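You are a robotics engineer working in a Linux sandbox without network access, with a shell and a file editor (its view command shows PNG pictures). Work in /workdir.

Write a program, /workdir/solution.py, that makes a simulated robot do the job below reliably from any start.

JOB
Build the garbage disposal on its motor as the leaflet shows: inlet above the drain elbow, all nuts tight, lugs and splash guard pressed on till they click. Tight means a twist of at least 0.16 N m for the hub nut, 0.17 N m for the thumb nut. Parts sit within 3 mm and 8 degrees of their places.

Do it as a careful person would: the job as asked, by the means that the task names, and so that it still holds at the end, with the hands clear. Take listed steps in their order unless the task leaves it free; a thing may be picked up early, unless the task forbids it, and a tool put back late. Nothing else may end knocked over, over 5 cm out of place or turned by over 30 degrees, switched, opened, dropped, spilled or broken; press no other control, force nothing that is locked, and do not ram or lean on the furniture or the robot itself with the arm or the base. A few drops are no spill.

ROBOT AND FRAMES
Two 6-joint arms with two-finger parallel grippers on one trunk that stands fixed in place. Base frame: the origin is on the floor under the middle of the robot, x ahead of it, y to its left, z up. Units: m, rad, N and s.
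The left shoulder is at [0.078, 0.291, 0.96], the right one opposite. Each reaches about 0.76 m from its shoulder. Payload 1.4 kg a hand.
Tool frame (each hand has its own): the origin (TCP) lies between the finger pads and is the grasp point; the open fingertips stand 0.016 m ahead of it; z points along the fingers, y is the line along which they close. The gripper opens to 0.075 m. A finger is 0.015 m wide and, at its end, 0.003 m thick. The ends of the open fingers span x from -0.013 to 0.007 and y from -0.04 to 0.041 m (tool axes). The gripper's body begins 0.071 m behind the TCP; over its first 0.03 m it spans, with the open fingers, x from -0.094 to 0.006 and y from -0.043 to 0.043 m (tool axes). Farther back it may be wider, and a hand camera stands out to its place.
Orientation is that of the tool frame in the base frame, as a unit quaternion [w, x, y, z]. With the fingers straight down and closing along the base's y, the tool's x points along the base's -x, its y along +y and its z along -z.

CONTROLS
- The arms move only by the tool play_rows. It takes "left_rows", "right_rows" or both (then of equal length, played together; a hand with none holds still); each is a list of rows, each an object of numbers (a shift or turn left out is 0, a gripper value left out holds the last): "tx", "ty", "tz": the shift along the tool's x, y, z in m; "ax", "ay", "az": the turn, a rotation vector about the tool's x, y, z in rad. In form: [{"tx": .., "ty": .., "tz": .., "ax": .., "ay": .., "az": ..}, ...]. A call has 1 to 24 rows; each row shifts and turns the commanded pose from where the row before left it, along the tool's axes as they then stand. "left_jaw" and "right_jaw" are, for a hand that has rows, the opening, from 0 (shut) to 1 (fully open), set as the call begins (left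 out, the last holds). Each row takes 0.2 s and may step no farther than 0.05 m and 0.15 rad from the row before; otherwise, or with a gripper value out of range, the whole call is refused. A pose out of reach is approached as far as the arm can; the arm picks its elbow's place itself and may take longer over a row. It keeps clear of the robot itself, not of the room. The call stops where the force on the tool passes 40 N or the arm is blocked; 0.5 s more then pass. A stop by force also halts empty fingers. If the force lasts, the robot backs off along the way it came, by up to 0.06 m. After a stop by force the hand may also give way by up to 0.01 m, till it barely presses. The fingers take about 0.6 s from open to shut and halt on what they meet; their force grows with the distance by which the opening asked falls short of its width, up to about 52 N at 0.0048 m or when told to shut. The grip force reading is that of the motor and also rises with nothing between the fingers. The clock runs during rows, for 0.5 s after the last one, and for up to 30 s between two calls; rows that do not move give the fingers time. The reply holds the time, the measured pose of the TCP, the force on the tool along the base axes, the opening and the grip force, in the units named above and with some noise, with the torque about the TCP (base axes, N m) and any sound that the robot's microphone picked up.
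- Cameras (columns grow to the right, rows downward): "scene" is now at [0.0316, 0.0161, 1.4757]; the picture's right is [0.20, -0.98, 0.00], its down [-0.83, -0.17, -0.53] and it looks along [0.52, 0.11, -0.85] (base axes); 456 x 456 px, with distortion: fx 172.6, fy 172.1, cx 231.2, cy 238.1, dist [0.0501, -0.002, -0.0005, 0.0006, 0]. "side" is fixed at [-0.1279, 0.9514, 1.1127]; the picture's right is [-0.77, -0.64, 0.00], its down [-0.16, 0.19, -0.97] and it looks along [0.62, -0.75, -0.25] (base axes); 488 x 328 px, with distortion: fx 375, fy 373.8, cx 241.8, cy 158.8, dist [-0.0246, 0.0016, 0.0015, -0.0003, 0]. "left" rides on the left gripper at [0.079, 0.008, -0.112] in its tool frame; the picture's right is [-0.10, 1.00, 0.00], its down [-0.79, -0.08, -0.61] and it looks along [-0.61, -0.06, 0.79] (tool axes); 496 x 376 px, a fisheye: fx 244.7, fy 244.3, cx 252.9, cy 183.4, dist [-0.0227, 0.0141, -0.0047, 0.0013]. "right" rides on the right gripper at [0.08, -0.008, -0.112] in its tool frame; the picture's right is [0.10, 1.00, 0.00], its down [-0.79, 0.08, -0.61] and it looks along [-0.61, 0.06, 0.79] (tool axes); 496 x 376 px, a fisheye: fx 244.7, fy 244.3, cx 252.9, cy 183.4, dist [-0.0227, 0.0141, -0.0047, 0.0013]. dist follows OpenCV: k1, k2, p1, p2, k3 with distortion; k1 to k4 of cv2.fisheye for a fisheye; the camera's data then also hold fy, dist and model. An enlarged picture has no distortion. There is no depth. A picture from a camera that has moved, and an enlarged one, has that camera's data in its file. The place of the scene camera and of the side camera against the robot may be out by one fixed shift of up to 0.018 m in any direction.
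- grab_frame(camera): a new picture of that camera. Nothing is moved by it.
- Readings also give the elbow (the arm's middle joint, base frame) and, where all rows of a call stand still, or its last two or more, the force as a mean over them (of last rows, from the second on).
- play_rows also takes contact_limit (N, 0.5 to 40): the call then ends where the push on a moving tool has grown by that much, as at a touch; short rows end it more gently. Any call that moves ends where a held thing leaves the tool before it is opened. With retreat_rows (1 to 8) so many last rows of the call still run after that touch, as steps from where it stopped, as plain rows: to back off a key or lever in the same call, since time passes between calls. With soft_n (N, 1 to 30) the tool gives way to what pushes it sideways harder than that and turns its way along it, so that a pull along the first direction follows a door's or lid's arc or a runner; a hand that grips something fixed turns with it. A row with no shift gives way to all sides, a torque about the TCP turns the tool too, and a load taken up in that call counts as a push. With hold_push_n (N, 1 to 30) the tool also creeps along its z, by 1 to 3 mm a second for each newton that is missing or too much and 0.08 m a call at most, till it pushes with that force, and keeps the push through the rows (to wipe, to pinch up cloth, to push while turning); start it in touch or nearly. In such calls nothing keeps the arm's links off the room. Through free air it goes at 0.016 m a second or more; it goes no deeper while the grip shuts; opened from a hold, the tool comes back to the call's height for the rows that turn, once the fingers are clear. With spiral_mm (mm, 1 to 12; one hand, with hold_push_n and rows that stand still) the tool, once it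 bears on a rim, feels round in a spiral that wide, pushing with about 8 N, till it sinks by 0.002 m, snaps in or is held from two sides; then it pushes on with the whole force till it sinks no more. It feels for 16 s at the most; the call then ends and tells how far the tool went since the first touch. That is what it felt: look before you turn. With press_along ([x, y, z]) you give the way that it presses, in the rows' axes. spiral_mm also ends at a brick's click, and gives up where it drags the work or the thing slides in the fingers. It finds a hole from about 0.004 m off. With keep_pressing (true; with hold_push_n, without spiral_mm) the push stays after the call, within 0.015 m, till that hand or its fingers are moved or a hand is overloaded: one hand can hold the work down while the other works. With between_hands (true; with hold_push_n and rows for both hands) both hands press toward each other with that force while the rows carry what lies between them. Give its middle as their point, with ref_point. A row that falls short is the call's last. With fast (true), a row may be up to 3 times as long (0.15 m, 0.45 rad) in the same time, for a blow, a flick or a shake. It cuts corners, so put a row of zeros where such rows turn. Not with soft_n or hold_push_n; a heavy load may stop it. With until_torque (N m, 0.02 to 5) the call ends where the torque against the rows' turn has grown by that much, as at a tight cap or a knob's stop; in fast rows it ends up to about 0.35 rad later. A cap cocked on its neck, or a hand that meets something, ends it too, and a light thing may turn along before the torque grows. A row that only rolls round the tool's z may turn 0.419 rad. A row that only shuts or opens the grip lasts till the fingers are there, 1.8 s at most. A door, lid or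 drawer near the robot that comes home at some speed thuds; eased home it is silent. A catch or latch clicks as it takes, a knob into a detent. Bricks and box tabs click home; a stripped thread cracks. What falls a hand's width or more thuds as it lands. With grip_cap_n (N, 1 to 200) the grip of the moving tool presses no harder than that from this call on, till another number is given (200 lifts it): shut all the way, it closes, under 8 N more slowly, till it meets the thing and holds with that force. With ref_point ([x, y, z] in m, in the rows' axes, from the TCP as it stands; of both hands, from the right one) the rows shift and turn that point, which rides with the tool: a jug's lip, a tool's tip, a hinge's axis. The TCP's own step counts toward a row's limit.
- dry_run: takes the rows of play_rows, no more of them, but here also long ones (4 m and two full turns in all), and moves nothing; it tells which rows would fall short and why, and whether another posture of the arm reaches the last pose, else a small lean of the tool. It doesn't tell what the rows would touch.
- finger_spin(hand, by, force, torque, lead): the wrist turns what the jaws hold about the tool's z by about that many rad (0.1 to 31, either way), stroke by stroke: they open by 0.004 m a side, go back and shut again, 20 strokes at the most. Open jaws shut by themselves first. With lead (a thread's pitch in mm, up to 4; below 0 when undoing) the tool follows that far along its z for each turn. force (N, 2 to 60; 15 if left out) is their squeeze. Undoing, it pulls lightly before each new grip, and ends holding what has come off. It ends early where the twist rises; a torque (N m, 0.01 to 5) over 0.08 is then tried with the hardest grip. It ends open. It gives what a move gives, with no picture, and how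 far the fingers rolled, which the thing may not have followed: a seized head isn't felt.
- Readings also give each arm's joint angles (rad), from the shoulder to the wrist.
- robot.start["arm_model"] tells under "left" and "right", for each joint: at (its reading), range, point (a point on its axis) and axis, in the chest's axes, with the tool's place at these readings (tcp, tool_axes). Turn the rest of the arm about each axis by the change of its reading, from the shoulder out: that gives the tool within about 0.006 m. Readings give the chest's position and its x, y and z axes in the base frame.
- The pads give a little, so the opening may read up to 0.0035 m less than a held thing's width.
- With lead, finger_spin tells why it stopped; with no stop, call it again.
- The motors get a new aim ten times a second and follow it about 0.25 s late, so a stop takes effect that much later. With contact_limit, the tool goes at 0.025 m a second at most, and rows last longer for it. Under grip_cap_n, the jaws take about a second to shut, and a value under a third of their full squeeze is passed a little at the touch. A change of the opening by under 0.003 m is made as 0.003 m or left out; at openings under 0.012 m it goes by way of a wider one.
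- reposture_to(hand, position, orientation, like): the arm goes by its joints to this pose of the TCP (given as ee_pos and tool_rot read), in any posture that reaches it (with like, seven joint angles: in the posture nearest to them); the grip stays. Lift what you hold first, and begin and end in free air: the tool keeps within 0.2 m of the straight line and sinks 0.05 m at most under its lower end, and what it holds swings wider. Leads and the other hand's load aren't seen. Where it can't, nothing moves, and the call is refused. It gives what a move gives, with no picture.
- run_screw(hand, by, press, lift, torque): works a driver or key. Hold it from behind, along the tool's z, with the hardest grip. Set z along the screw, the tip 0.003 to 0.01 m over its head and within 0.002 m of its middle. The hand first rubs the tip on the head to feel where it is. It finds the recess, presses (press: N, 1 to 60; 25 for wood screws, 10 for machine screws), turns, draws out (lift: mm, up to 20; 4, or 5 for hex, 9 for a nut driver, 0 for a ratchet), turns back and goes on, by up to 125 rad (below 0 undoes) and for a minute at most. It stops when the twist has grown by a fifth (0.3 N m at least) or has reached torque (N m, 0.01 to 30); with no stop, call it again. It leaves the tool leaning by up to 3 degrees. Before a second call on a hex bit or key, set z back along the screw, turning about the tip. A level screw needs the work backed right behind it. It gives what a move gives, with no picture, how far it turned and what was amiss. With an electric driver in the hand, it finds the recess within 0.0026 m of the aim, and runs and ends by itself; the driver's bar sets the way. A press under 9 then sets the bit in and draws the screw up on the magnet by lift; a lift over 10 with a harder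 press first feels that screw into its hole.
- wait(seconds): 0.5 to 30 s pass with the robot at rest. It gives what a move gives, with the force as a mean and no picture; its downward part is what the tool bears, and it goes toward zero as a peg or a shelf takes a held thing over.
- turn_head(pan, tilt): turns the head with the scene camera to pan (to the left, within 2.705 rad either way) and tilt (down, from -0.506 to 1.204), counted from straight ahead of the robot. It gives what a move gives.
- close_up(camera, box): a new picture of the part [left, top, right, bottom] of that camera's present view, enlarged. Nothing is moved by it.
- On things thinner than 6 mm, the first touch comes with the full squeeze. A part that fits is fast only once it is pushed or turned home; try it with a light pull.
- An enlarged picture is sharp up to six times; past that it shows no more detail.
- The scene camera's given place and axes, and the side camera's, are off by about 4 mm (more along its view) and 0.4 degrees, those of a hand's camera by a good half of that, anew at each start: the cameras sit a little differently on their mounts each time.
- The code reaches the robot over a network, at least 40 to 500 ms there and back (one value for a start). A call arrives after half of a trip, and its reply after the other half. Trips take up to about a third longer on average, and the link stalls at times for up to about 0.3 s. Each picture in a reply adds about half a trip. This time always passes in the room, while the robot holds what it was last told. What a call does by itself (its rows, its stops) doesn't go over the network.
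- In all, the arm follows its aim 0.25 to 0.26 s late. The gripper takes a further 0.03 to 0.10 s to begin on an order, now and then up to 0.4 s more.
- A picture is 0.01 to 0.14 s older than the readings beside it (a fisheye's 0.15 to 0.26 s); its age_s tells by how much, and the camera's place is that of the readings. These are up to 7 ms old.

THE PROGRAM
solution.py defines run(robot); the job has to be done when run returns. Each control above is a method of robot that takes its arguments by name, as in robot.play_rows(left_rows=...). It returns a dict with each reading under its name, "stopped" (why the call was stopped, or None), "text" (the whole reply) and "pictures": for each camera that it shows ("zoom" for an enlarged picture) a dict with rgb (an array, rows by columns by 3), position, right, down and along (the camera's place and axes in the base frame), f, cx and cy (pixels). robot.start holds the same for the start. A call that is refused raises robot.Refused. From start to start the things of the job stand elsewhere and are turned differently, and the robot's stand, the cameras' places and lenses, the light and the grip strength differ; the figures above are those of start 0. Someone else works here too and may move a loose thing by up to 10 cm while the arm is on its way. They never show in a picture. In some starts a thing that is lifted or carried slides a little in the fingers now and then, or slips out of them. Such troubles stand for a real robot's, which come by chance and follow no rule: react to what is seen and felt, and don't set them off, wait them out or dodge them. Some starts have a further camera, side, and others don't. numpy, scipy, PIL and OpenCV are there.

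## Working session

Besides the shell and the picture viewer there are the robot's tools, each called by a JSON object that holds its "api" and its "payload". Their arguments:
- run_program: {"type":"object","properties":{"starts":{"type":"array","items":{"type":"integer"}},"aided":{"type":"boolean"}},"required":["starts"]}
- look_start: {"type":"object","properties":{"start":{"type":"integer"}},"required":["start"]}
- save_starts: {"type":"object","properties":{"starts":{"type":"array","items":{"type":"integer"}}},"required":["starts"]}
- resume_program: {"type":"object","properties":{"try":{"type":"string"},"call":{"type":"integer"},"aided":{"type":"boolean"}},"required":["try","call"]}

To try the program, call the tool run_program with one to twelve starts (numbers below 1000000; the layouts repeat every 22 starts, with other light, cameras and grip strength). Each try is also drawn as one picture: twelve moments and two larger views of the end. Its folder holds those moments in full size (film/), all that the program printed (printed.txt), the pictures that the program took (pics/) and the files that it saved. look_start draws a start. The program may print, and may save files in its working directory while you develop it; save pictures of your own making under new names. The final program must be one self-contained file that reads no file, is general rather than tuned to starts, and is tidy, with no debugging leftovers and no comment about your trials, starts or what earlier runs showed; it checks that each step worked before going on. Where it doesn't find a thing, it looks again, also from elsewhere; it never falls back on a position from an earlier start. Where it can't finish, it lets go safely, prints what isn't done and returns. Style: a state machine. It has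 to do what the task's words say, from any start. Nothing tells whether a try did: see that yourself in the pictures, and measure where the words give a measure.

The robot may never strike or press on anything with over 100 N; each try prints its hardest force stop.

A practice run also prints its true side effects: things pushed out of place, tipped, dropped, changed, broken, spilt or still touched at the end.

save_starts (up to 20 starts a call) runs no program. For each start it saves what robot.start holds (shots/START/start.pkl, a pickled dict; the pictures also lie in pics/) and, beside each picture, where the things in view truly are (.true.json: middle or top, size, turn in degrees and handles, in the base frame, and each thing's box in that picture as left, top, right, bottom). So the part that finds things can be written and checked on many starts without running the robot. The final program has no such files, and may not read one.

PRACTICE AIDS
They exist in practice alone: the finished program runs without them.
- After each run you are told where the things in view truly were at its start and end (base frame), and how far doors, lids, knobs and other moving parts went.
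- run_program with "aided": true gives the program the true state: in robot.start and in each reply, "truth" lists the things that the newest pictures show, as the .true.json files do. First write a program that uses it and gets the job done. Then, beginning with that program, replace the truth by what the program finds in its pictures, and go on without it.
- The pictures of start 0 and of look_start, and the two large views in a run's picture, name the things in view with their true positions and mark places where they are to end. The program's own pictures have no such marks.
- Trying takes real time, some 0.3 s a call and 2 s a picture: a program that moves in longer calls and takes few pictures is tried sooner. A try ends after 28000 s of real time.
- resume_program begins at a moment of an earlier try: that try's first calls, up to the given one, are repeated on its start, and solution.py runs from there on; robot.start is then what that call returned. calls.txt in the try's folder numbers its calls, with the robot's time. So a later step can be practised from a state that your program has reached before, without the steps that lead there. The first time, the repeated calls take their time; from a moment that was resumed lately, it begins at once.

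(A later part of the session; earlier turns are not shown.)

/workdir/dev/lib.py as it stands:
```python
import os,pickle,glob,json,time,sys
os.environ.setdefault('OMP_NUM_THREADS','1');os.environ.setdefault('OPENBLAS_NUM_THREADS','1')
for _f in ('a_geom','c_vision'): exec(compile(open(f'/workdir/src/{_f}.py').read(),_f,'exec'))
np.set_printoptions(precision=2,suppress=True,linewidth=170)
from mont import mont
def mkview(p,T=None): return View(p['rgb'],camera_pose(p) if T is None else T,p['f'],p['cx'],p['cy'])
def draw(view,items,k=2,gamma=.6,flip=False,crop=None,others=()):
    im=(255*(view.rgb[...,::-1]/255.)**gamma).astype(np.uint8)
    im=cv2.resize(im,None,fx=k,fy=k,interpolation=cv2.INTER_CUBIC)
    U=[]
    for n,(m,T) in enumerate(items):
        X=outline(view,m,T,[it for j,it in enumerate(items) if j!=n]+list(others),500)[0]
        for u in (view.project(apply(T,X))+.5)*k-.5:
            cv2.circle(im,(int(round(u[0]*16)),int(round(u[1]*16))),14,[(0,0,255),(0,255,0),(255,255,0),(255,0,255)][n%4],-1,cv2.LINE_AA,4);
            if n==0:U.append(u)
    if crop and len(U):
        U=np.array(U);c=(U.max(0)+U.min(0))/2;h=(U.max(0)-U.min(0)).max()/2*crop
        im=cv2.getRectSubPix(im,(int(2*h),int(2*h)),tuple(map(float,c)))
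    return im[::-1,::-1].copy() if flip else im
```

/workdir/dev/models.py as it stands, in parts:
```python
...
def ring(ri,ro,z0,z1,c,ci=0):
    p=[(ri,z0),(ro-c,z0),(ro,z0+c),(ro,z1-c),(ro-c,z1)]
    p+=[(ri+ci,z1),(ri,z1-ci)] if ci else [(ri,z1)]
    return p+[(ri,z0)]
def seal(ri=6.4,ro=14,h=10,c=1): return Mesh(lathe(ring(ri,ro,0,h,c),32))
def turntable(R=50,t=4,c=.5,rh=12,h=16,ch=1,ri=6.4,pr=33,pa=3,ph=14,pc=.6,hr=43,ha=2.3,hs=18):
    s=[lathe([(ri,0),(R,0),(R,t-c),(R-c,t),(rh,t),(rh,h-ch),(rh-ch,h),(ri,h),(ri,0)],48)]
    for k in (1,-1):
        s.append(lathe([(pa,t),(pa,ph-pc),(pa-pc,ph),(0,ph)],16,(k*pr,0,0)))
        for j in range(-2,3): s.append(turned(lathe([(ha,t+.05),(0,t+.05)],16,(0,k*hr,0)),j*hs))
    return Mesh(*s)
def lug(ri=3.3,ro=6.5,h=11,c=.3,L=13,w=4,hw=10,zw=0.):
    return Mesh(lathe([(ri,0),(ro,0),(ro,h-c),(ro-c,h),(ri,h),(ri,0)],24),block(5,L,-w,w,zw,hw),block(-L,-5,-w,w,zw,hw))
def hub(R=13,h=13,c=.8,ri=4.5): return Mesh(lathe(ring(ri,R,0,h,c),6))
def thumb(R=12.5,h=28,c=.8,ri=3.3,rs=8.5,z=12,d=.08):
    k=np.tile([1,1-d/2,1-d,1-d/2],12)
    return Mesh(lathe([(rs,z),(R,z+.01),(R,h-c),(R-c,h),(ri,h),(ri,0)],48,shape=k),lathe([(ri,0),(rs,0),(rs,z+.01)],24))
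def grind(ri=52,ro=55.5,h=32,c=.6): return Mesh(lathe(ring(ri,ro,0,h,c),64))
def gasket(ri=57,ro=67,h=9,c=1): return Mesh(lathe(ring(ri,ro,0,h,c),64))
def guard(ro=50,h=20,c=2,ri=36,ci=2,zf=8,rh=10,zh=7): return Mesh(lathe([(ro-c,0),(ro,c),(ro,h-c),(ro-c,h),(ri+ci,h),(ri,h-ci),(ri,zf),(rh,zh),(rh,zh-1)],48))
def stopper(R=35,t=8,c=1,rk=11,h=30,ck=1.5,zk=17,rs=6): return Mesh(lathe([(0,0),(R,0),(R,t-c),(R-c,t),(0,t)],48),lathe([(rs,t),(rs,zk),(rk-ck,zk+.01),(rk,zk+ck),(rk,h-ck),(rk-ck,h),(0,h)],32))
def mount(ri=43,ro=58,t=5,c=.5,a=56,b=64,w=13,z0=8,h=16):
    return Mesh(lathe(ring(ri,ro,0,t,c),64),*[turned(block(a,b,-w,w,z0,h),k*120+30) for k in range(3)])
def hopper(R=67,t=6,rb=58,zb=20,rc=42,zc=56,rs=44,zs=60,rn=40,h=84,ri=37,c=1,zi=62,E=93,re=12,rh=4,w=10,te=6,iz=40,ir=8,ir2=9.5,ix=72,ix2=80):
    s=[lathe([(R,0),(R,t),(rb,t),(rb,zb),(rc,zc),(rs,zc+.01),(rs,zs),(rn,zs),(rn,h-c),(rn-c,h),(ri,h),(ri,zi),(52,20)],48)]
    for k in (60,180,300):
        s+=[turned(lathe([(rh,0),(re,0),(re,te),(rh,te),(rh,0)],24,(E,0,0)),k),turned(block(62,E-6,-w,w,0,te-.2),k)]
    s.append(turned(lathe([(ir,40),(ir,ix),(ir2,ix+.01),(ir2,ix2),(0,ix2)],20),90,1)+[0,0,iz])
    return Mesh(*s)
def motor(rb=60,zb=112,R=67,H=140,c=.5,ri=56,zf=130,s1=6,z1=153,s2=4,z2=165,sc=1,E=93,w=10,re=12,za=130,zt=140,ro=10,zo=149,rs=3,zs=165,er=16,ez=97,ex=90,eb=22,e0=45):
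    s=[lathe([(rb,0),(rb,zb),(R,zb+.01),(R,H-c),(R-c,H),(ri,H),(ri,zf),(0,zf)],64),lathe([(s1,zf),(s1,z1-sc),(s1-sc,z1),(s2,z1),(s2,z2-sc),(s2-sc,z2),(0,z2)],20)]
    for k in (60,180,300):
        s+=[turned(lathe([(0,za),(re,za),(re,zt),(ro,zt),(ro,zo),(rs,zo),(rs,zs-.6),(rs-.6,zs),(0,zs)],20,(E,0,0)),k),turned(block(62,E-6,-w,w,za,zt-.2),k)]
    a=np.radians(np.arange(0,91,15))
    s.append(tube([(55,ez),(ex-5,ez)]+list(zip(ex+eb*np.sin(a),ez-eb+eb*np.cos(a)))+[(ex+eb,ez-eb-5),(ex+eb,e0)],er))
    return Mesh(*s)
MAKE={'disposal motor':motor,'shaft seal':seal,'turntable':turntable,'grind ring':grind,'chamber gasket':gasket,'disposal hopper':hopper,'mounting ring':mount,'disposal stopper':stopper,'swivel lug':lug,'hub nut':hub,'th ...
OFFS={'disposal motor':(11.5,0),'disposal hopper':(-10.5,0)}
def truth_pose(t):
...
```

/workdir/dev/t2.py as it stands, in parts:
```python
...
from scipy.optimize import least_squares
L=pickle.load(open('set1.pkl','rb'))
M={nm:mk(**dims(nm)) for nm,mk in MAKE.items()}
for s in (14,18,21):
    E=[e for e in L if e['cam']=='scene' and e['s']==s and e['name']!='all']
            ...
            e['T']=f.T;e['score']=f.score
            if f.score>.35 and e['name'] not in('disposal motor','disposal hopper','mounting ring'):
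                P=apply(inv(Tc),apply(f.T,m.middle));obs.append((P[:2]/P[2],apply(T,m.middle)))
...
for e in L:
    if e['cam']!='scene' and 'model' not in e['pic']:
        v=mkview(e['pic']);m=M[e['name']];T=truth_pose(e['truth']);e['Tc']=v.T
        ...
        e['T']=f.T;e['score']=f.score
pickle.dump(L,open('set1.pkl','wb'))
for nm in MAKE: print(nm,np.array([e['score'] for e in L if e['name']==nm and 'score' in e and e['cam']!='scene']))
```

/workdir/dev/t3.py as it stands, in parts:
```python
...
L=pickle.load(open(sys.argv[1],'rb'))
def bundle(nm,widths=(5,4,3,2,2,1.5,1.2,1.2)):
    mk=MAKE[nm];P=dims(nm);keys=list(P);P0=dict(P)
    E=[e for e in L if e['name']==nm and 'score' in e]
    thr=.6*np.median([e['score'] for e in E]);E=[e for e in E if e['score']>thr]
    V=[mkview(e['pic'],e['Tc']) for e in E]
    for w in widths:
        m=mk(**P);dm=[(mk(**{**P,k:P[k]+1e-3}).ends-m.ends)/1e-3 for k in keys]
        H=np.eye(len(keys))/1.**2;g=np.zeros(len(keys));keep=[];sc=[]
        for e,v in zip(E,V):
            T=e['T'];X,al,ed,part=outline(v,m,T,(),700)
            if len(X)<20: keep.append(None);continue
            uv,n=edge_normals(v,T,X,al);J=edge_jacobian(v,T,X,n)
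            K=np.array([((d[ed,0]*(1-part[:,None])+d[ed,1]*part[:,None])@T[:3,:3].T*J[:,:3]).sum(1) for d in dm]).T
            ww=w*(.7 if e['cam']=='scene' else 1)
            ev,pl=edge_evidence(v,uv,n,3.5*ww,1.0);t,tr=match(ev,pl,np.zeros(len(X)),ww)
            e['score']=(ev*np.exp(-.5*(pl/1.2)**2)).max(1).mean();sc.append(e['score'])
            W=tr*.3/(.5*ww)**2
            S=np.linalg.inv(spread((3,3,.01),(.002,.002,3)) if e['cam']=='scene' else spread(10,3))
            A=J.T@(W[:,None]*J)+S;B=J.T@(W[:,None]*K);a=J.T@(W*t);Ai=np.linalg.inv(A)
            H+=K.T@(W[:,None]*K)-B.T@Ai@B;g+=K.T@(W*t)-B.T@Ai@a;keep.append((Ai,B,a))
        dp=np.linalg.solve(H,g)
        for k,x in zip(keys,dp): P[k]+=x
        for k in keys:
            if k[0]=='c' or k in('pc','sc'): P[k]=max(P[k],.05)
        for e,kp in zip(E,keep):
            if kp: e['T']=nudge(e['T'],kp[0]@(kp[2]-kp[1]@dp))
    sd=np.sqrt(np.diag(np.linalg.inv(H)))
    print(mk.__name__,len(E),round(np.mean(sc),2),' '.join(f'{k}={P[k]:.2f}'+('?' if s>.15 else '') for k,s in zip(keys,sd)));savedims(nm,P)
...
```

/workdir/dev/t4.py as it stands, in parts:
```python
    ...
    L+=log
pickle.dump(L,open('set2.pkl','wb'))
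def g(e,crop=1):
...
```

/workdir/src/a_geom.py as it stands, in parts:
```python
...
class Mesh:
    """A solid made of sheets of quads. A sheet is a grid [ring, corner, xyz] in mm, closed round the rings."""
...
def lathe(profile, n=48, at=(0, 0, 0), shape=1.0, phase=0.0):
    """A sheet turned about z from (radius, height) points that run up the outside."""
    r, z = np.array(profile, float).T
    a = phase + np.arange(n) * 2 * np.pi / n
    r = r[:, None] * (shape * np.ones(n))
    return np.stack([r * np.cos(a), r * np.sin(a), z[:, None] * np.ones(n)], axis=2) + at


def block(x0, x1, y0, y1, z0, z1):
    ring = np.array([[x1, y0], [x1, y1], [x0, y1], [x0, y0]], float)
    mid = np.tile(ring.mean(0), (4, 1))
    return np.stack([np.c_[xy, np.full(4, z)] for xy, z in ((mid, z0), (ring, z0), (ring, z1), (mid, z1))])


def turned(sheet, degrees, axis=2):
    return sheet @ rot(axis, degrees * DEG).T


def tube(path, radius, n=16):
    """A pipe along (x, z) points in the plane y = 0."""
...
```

View /workdir/view/a.png

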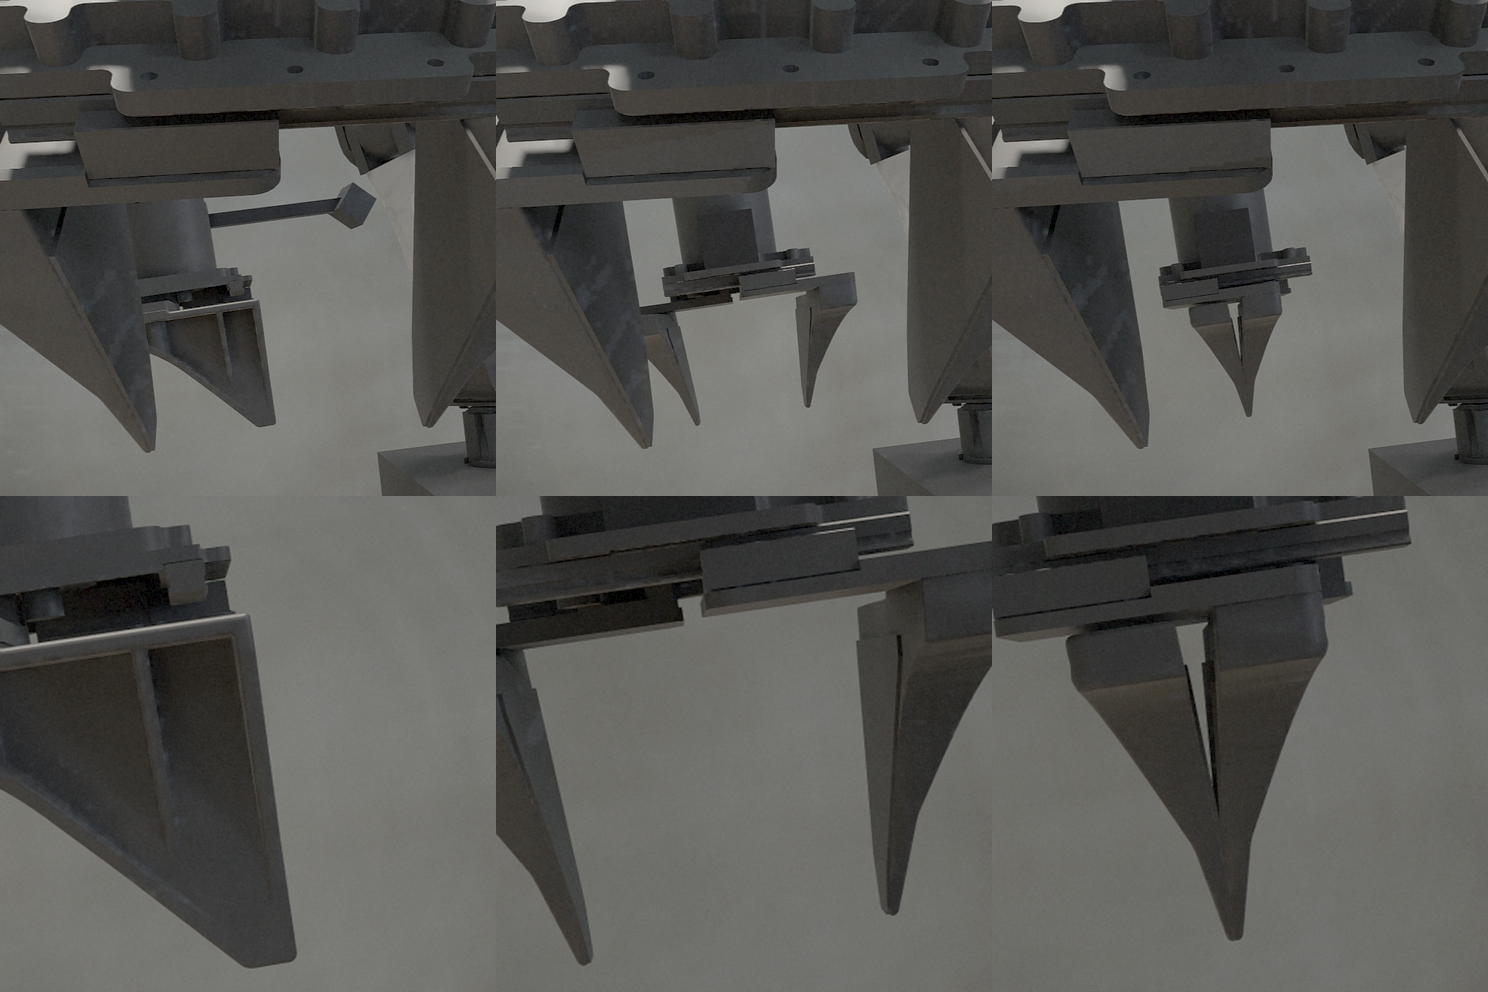

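View /workdir/view/b.png

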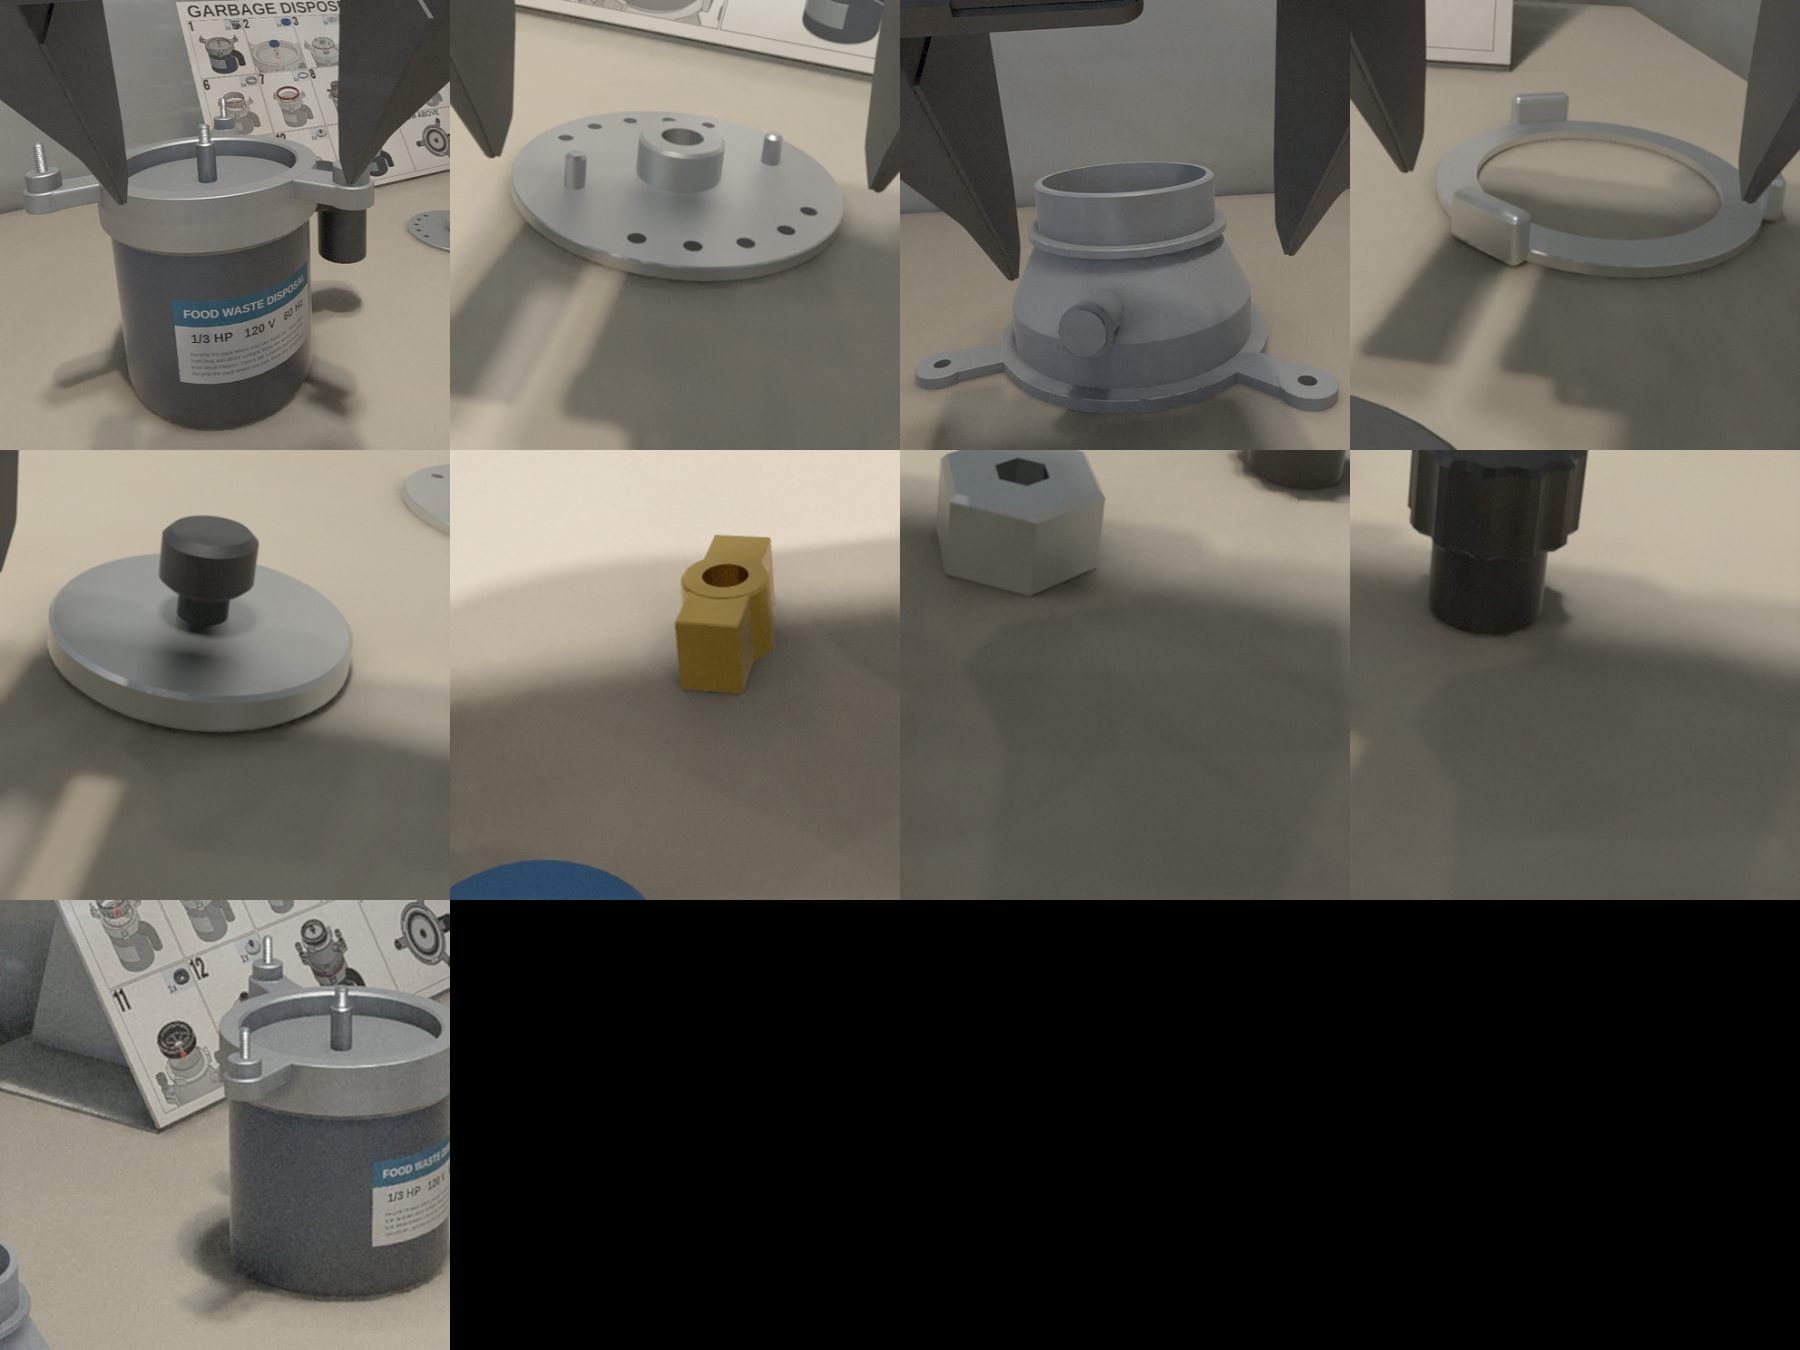

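```bash
cd /workdir/dev; rm dims.json; python3 - <<'E'
s=open('models.py').read()
a=s.index('def seal');b=s.index('MAKE=')
s=s[:a]+'''def seal(ri=6.4,ro=14,h=10,c=1): return Mesh(lathe(ring(ri,ro,0,h,c),32))
def turntable(R=50,t=4,c=.6,rh=13,h=16,ch=1,ri=6.4,pr=33,pa=3,ph=14,pc=.8,hr=41,ha=2.4,hs=20):
    s=[lathe([(R-c,0),(R,c),(R,t-c),(R-c,t),(rh,t),(rh,h-ch),(rh-ch,h),(ri,h),(ri,0)],48)]
    for k in (1,-1):
        s.append(lathe([(pa,t),(pa,ph-pc),(pa-pc,ph),(0,ph)],16,(k*pr,0,0)))
        for j in range(-2,3): s.append(turned(lathe([(ha,t+.2),(0,t+.2)],16,(0,k*hr,0)),j*hs))
    return Mesh(*s)
def lug(ri=3.4,ro=6.5,h=11,L=13,w=4.5,hw=10.5,zw=0.1):
    return Mesh(lathe([(ri,0),(ro,0),(ro,h),(ri,h),(ri,0)],24),block(4.5,L,-w,w,zw,hw),block(-L,-4.5,-w,w,zw,hw))
def hub(R=13,h=13,c=1,ri=4.3,zb=.1): return Mesh(lathe([(ri,zb),(R,zb),(R,h-c),(R-c,h),(ri,h),(ri,zb)],6))
def thumb(R=12.5,h=28,c=.8,ri=3.4,rs=8.2,z=13,d=.12,zb=.1):
    k=np.tile([1,1,1-d,1-d],12)
    return Mesh(lathe([(rs,z),(R,z+.01),(R,h-c),(R-c,h),(ri,h),(ri,z)],48,shape=k),lathe([(0,zb),(rs,zb),(rs,z+.01)],24))
def grind(ri=51.5,ro=55,h=32,c=.6,zb=.1): return Mesh(lathe([(ri,zb),(ro,zb),(ro,h-c),(ro-c,h),(ri,h),(ri,zb)],64))
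def gasket(ri=56,ro=67,h=9,c=1): return Mesh(lathe(ring(ri,ro,0,h,c),64))
def guard(ro=50,h=20,c=2,ri=36,ci=2,zf=3.3,rh=10.7,zh=2,cb=1.3): return Mesh(lathe([(ro-cb,0),(ro,cb),(ro,h-c),(ro-c,h),(ri+ci,h),(ri,h-ci),(ri,zf),(rh,zh)],48))
def stopper(R=35,t=8,c=1,rk=11,h=30,ck=2,zk=17,rs=6.5,zb=.5): return Mesh(lathe([(0,zb),(R,zb),(R,t-c),(R-c,t),(0,t)],48),lathe([(rs,t),(rs,zk),(rk,zk+.01),(rk,h-ck),(rk-ck,h),(0,h)],32))
def mount(ri=44.4,ro=58,t=4,c=.5,a=56,b=63,w=12,z0=.5,h=16):
    return Mesh(lathe(ring(ri,ro,0,t,c),64),*[turned(block(a,b,-w,w,z0,h),k*120+30) for k in range(3)])
def hopper(R=68,t=5,rb=60,zb=25,rc=42,zc=55,rs=47,zs=59,rn=43,h=84,ri=40,zi=62,E=95,re=12,rh=3.5,w=10,te=5,iz=39.5,ir=7.8,ir2=10,ix=75,ix2=82):
    s=[lathe([(R,0),(R,t),(rb,t),(rb,zb),(rc,zc),(rs,zc+.01),(rs,zs),(rn,zs),(rn,h),(ri,h),(ri,zi),(52,20)],48)]
    for k in (60,180,300):
        s+=[turned(lathe([(rh,0),(re,0),(re,te),(rh,te),(rh,0)],24,(E,0,0)),k),turned(block(62,E-6,-w,w,0,te-.2),k)]
    s.append(turned(lathe([(ir,40),(ir,ix),(ir2,ix+.01),(ir2,ix2),(0,ix2)],20),90,1)+[0,0,iz])
    return Mesh(*s)
def motor(rb=63,z0=3,zb=111,R=68,H=140,ri=56,zf=127,s1=6,z1=153,s2=4,z2=163,sc=1,E=95,w=10,re=10.5,za=129,zt=140,ro=9,zo=149,rs=2.8,zs=165,er=17,ez=100,ex=84,eb=21,e0=46):
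    s=[lathe([(rb,z0),(rb,zb),(R,zb+.01),(R,H),(ri,H),(ri,zf),(0,zf)],64),lathe([(s1,zf),(s1,z1-sc),(s1-sc,z1),(s2,z1),(s2,z2-sc),(s2-sc,z2),(0,z2)],20)]
    for k in (60,180,300):
        s+=[turned(lathe([(0,za),(re,za),(re,zt),(ro,zt),(ro,zo),(rs,zo),(rs,zs-.6),(rs-.6,zs),(0,zs)],20,(E,0,0)),k),turned(block(62,E-3,-w,w,za,zt-.2),k)]
    a=np.radians(np.arange(0,91,15))
    s.append(tube([(55,ez),(ex-5,ez)]+list(zip(ex+eb*np.sin(a),ez-eb+eb*np.cos(a)))+[(ex+eb,ez-eb-5),(ex+eb,e0)],er))
    return Mesh(*s)
'''+s[b:]
s=s.replace("OFFS={'disposal motor':(11.5,0),'disposal hopper':(-10.5,0)}","OFFS={'disposal motor':(11,0),'disposal hopper':(-12.5,0),'mounting ring':(0,-2.5)}")
open('models.py','w').write(s)
s=open('t2.py').read()
s=s.replace("L=pickle.load(open('set1.pkl','rb'))","L=pickle.load(open('all.pkl','rb'))").replace("open('set1.pkl','wb')","open('all.pkl','wb')").replace("(14,18,21)","(14,18,21,4,13)").replace("if e['cam']!='scene' and 'model'","if e['cam'] in('left','right') and e['name'] in MAKE and 'model'").replace("f.score>.35","f.score>.45")
open('t2.py','w').write(s)
s=open('t3.py').read()
s=s.replace("widths=(5,4,3,2,2,1.5,1.2,1.2)","widths=(2.5,2,2,2,1.5,1.5,1.2,1.2)").replace("keys=list(P)","keys=[k for k in P if k not in('h','zs') or (k=='zs' and nm=='disposal hopper')]")
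open('t3.py','w').write(s)
import pickle
pickle.dump(pickle.load(open('set1.pkl','rb'))+pickle.load(open('set2.pkl','rb')),open('all.pkl','wb'))
E
python3 t2.py >/dev/null;  python3 t3.py all.pkl >/dev/null; python3 t2.py | head -25; python3 t3.py all.pkl
```

```text
14 11 0.22816461181558972 [-3.77  9.42 -8.87  0.55  0.09 -0.4 ]
14 11 0.1925483548553955 [-3.86  9.33 -8.9   0.56  0.09 -0.41]
   disposal motor 0.79 [ 0.53 -0.11 -0.01] 0.29055167614818656
   disposal hopper 0.75 [-1.    0.43 -0.01] 0.3913370809146628
   mounting ring 0.87 [ 0.88  0.38 -0.01] -0.08686776819804104
18 11 0.2207770139092675 [  5.31   2.79 -10.27  -0.1   -0.26   0.45]
18 11 0.1975623530693893 [  6.37   3.41 -10.15  -0.14  -0.19   0.43]
   disposal motor 0.81 [0.36 0.02 0.  ] 0.39877894638565986
   disposal hopper 0.76 [-0.98 -1.41  0.  ] -0.14436687367703624
   mounting ring 0.85 [-0.02 -0.27  0.01] 0.8192138423664312
21 11 0.5143451856742907 [  8.75  -7.36 -21.31   0.49  -0.11   0.01]
21 11 0.2496781139968949 [ 10.81  -8.74 -18.1    0.63   0.1    0.03]
   disposal motor 0.78 [ 0.71 -0.5  -0.01] -0.022267917151406594
   disposal hopper 0.76 [-0.18  0.23 -0.01] 0.38594124880247754
   mounting ring 0.67 [ 0.91  0.04 -0.01] 0.18958212061072643
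4 12 0.3350583018458229 [ 2.27 -5.87 -7.24 -0.15 -0.14 -0.04]
4 12 0.31325696632732714 [ 3.09 -5.76 -6.74 -0.16 -0.07 -0.04]
   disposal motor 0.8 [ 0.13 -0.04  0.  ] -0.08260064904275143
   disposal hopper 0.78 [-0.92 -0.02 -0.  ] -0.32273360492754
   mounting ring 0.86 [-0.45  0.13 -0.  ] 0.1762577127255039
13 12 0.4612846333644564 [-7.31 -2.8  -9.68  0.09  0.11 -0.11]
13 12 0.2514450417183097 [-6.38 -3.25 -9.52  0.12  0.17 -0.11]
   disposal motor 0.76 [0.32 0.43 0.01] -0.223789230983457
   disposal hopper 0.74 [-1.62  0.03 -0.  ] 0.17877509042591716
   mounting ring 0.81 [-0.64  0.41  0.01] -0.2969902203533839
motor 13 0.74 rb=62.68 z0=2.31 zb=111.83 R=67.71 H=139.64 ri=55.66 zf=126.90 s1=5.99 z1=151.89 s2=4.02 z2=162.13 sc=1.17 E=93.98 w=10.41 re=10.98 za=129.09 zt=140.08 ro=8.85 zo=149.08 rs=2.79 er=17.80 ez=106.26 ex=82.11? eb=21.74? e0=48.22
seal 11 0.75 ri=6.64 ro=14.20 c=1.00
turntable 13 0.88 R=49.90 t=3.90 c=0.05 rh=13.03 ch=1.04 ri=6.40 pr=33.06 pa=3.03 ph=13.91 pc=1.03 hr=41.12 ha=2.35 hs=20.00
grind 11 0.82 ri=51.42 ro=55.33 c=1.19 zb=0.05
gasket 10 0.72 ri=56.20 ro=67.00 c=0.27
hopper 11 0.74 R=67.92 t=5.53 rb=59.70 zb=26.48? rc=43.72? zc=58.32 rs=48.94 zs=61.84 rn=43.50 ri=39.87 zi=62.34? E=93.97 re=11.89 rh=3.65 w=9.91 te=5.80 iz=41.21 ir=7.49 ir2=9.75 ix=74.86 ix2=81.62
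mount 12 0.77 ri=44.29 ro=57.87 t=4.25 c=0.07 a=55.83 b=62.41 w=12.01 z0=0.17
stopper 13 0.8 R=34.81 t=9.14 c=0.92 rk=10.89 ck=1.99 zk=18.50 rs=5.82 zb=1.82
lug 21 0.8 ri=3.42 ro=6.41 L=12.84 w=4.42 hw=10.60 zw=0.08
hub 12 0.83 R=12.89 c=1.00 ri=4.30 zb=0.43
thumb 35 0.68 R=12.51 c=0.96 ri=3.36 rs=8.48 z=14.94 d=0.08 zb=0.26
guard 10 0.72 ro=49.98 c=1.97 ri=35.91 ci=2.09 zf=3.11 rh=10.57 zh=1.58 cb=2.65
```

```bash
cd /workdir; ls; ls runs | tail -20; wc -l src/* dev/*.py; cat src/a_geom.py
```

```text
dev
pics
runs
shots
solution.py
src
start0
view
003_start1
004_start1
005_start1
006_start14
006_start18
006_start21
007_start14
008_start14
009_start14
010_start14
011_start13
011_start4
  150 src/a_geom.py
  268 src/c_vision.py
   28 dev/kin0.py
   19 dev/lib.py
   56 dev/models.py
   13 dev/mont.py
   12 dev/overview.py
   16 dev/show1.py
   10 dev/t1.py
   33 dev/t2.py
   33 dev/t3.py
   22 dev/t4.py
   11 dev/x_arm.py
   53 dev/x_base.py
  724 total
"""Builds the garbage disposal on its motor, in the order of the leaflet."""
import numpy as np
import cv2
from scipy.spatial.transform import Rotation

cv2.setNumThreads(1)
MM = 0.001
DEG = np.pi / 180
UP = np.array([0.0, 0.0, 1.0])
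TABLE_Z = 0.74


# ---------------------------------------------------------------- poses

def rot(axis, angle):
    c, s = np.cos(angle), np.sin(angle)
    i, j = (axis + 1) % 3, (axis + 2) % 3
    R = np.eye(3)
    R[i, i], R[i, j], R[j, i], R[j, j] = c, -s, s, c
    return R


def rot_exp(v):
    return cv2.Rodrigues(np.asarray(v, float))[0]


def rot_log(R):
    return Rotation.from_matrix(R).as_rotvec()


def pose(p=(0, 0, 0), R=None):
    T = np.eye(4)
    T[:3, 3] = p
    if R is not None:
        T[:3, :3] = R
    return T


def flat(x, y, z=TABLE_Z, yaw=0.0):
    return pose((x, y, z), rot(2, yaw))


def inv(T):
    return pose(-T[:3, :3].T @ T[:3, 3], T[:3, :3].T)


def apply(T, X):
    return np.asarray(X, float) @ T[:3, :3].T + T[:3, 3]


def nudge(T, d):
    """T shifted by d[:3] and turned about its own origin by d[3:], both in the outer axes."""
    return pose(T[:3, 3] + d[:3], rot_exp(d[3:]) @ T[:3, :3])


def apart(A, B):
    """The nudge that takes B to A."""
    return np.r_[A[:3, 3] - B[:3, 3], rot_log(A[:3, :3] @ B[:3, :3].T)]


def shifted(T, d):
    return pose(T[:3, 3] + d, T[:3, :3])


def yaw_of(T):
    return np.arctan2(T[1, 0] - T[0, 1], T[0, 0] + T[1, 1])


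def lean_of(T):
    return np.arccos(np.clip(T[2, 2], -1, 1))


def wrap(a, period=2 * np.pi):
    return (a + period / 2) % period - period / 2


def heading(a):
    return np.array([np.cos(a), np.sin(a), 0.0])


def skew(v):
    return np.array([[0, -v[2], v[1]], [v[2], 0, -v[0]], [-v[1], v[0], 0]])


def norm(v, axis=-1):
    return np.linalg.norm(v, axis=axis)


def spread(shift, turn):
    """Covariance of a nudge, from its deviations in mm and degrees (one number or three each)."""
    return np.diag(np.r_[np.broadcast_to(shift, 3) * MM, np.broadcast_to(turn, 3) * DEG] ** 2)


# ---------------------------------------------------------------- meshes

class Mesh:
    """A solid made of sheets of quads. A sheet is a grid [ring, corner, xyz] in mm, closed round the rings."""

    def __init__(self, *sheets):
        quads, ends, normals = [], [], []
        for G in sheets:
            G = G * MM
            H = np.roll(G, -1, axis=1)
            Q = np.stack([G[:-1], H[:-1], H[1:], G[1:]], axis=2)
            N = np.cross(Q[:, :, 2] - Q[:, :, 0], Q[:, :, 3] - Q[:, :, 1])
            N /= norm(N)[..., None] + 1e-18
            quads.append(np.concatenate([Q, N[:, :, None]], axis=2).reshape(-1, 5, 3))
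            closed = np.allclose(G[0], G[-1])
            below = np.concatenate([N[-1:] if closed else -N[:1], N])
            above = np.concatenate([N, -N[-1:]])
            rings = slice(0, len(G) - closed)
            ends += [np.stack([G, H], axis=2)[rings], np.stack([G[:-1], G[1:]], axis=2)]
            normals += [np.stack([below, above], axis=2)[rings], np.stack([np.roll(N, 1, axis=1), N], axis=2)]
        quads = np.concatenate(quads)
        self.quads, self.quad_normals = quads[:, :4], quads[:, 4]
        self.ends = np.concatenate([e.reshape(-1, 2, 3) for e in ends])
        self.normals = np.concatenate([n.reshape(-1, 2, 3) for n in normals])
        self.crease = (self.normals[:, 0] * self.normals[:, 1]).sum(1) < np.cos(28 * DEG)
        corners = self.quads.reshape(-1, 3)
        self.middle = np.array([0, 0, (corners[:, 2].min() + corners[:, 2].max()) / 2])
        self.radius = norm(corners - self.middle).max()


def lathe(profile, n=48, at=(0, 0, 0), shape=1.0, phase=0.0):
    """A sheet turned about z from (radius, height) points that run up the outside."""
    r, z = np.array(profile, float).T
    a = phase + np.arange(n) * 2 * np.pi / n
    r = r[:, None] * (shape * np.ones(n))
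    return np.stack([r * np.cos(a), r * np.sin(a), z[:, None] * np.ones(n)], axis=2) + at


def block(x0, x1, y0, y1, z0, z1):
    ring = np.array([[x1, y0], [x1, y1], [x0, y1], [x0, y0]], float)
    mid = np.tile(ring.mean(0), (4, 1))
    return np.stack([np.c_[xy, np.full(4, z)] for xy, z in ((mid, z0), (ring, z0), (ring, z1), (mid, z1))])


def turned(sheet, degrees, axis=2):
    return sheet @ rot(axis, degrees * DEG).T


def tube(path, radius, n=16):
    """A pipe along (x, z) points in the plane y = 0."""
    path = np.array(path, float)
    t = np.gradient(path, axis=0)
    t /= norm(t)[:, None]
    a = np.arange(n) * 2 * np.pi / n
    c, s = radius * np.cos(a), radius * np.sin(a)
    G = np.stack([path[:, :1] + t[:, 1:] * c, np.tile(s, (len(path), 1)), path[:, 1:] - t[:, :1] * c], axis=2)
    return np.concatenate([G, np.tile(G[-1].mean(0), (1, n, 1))])
```

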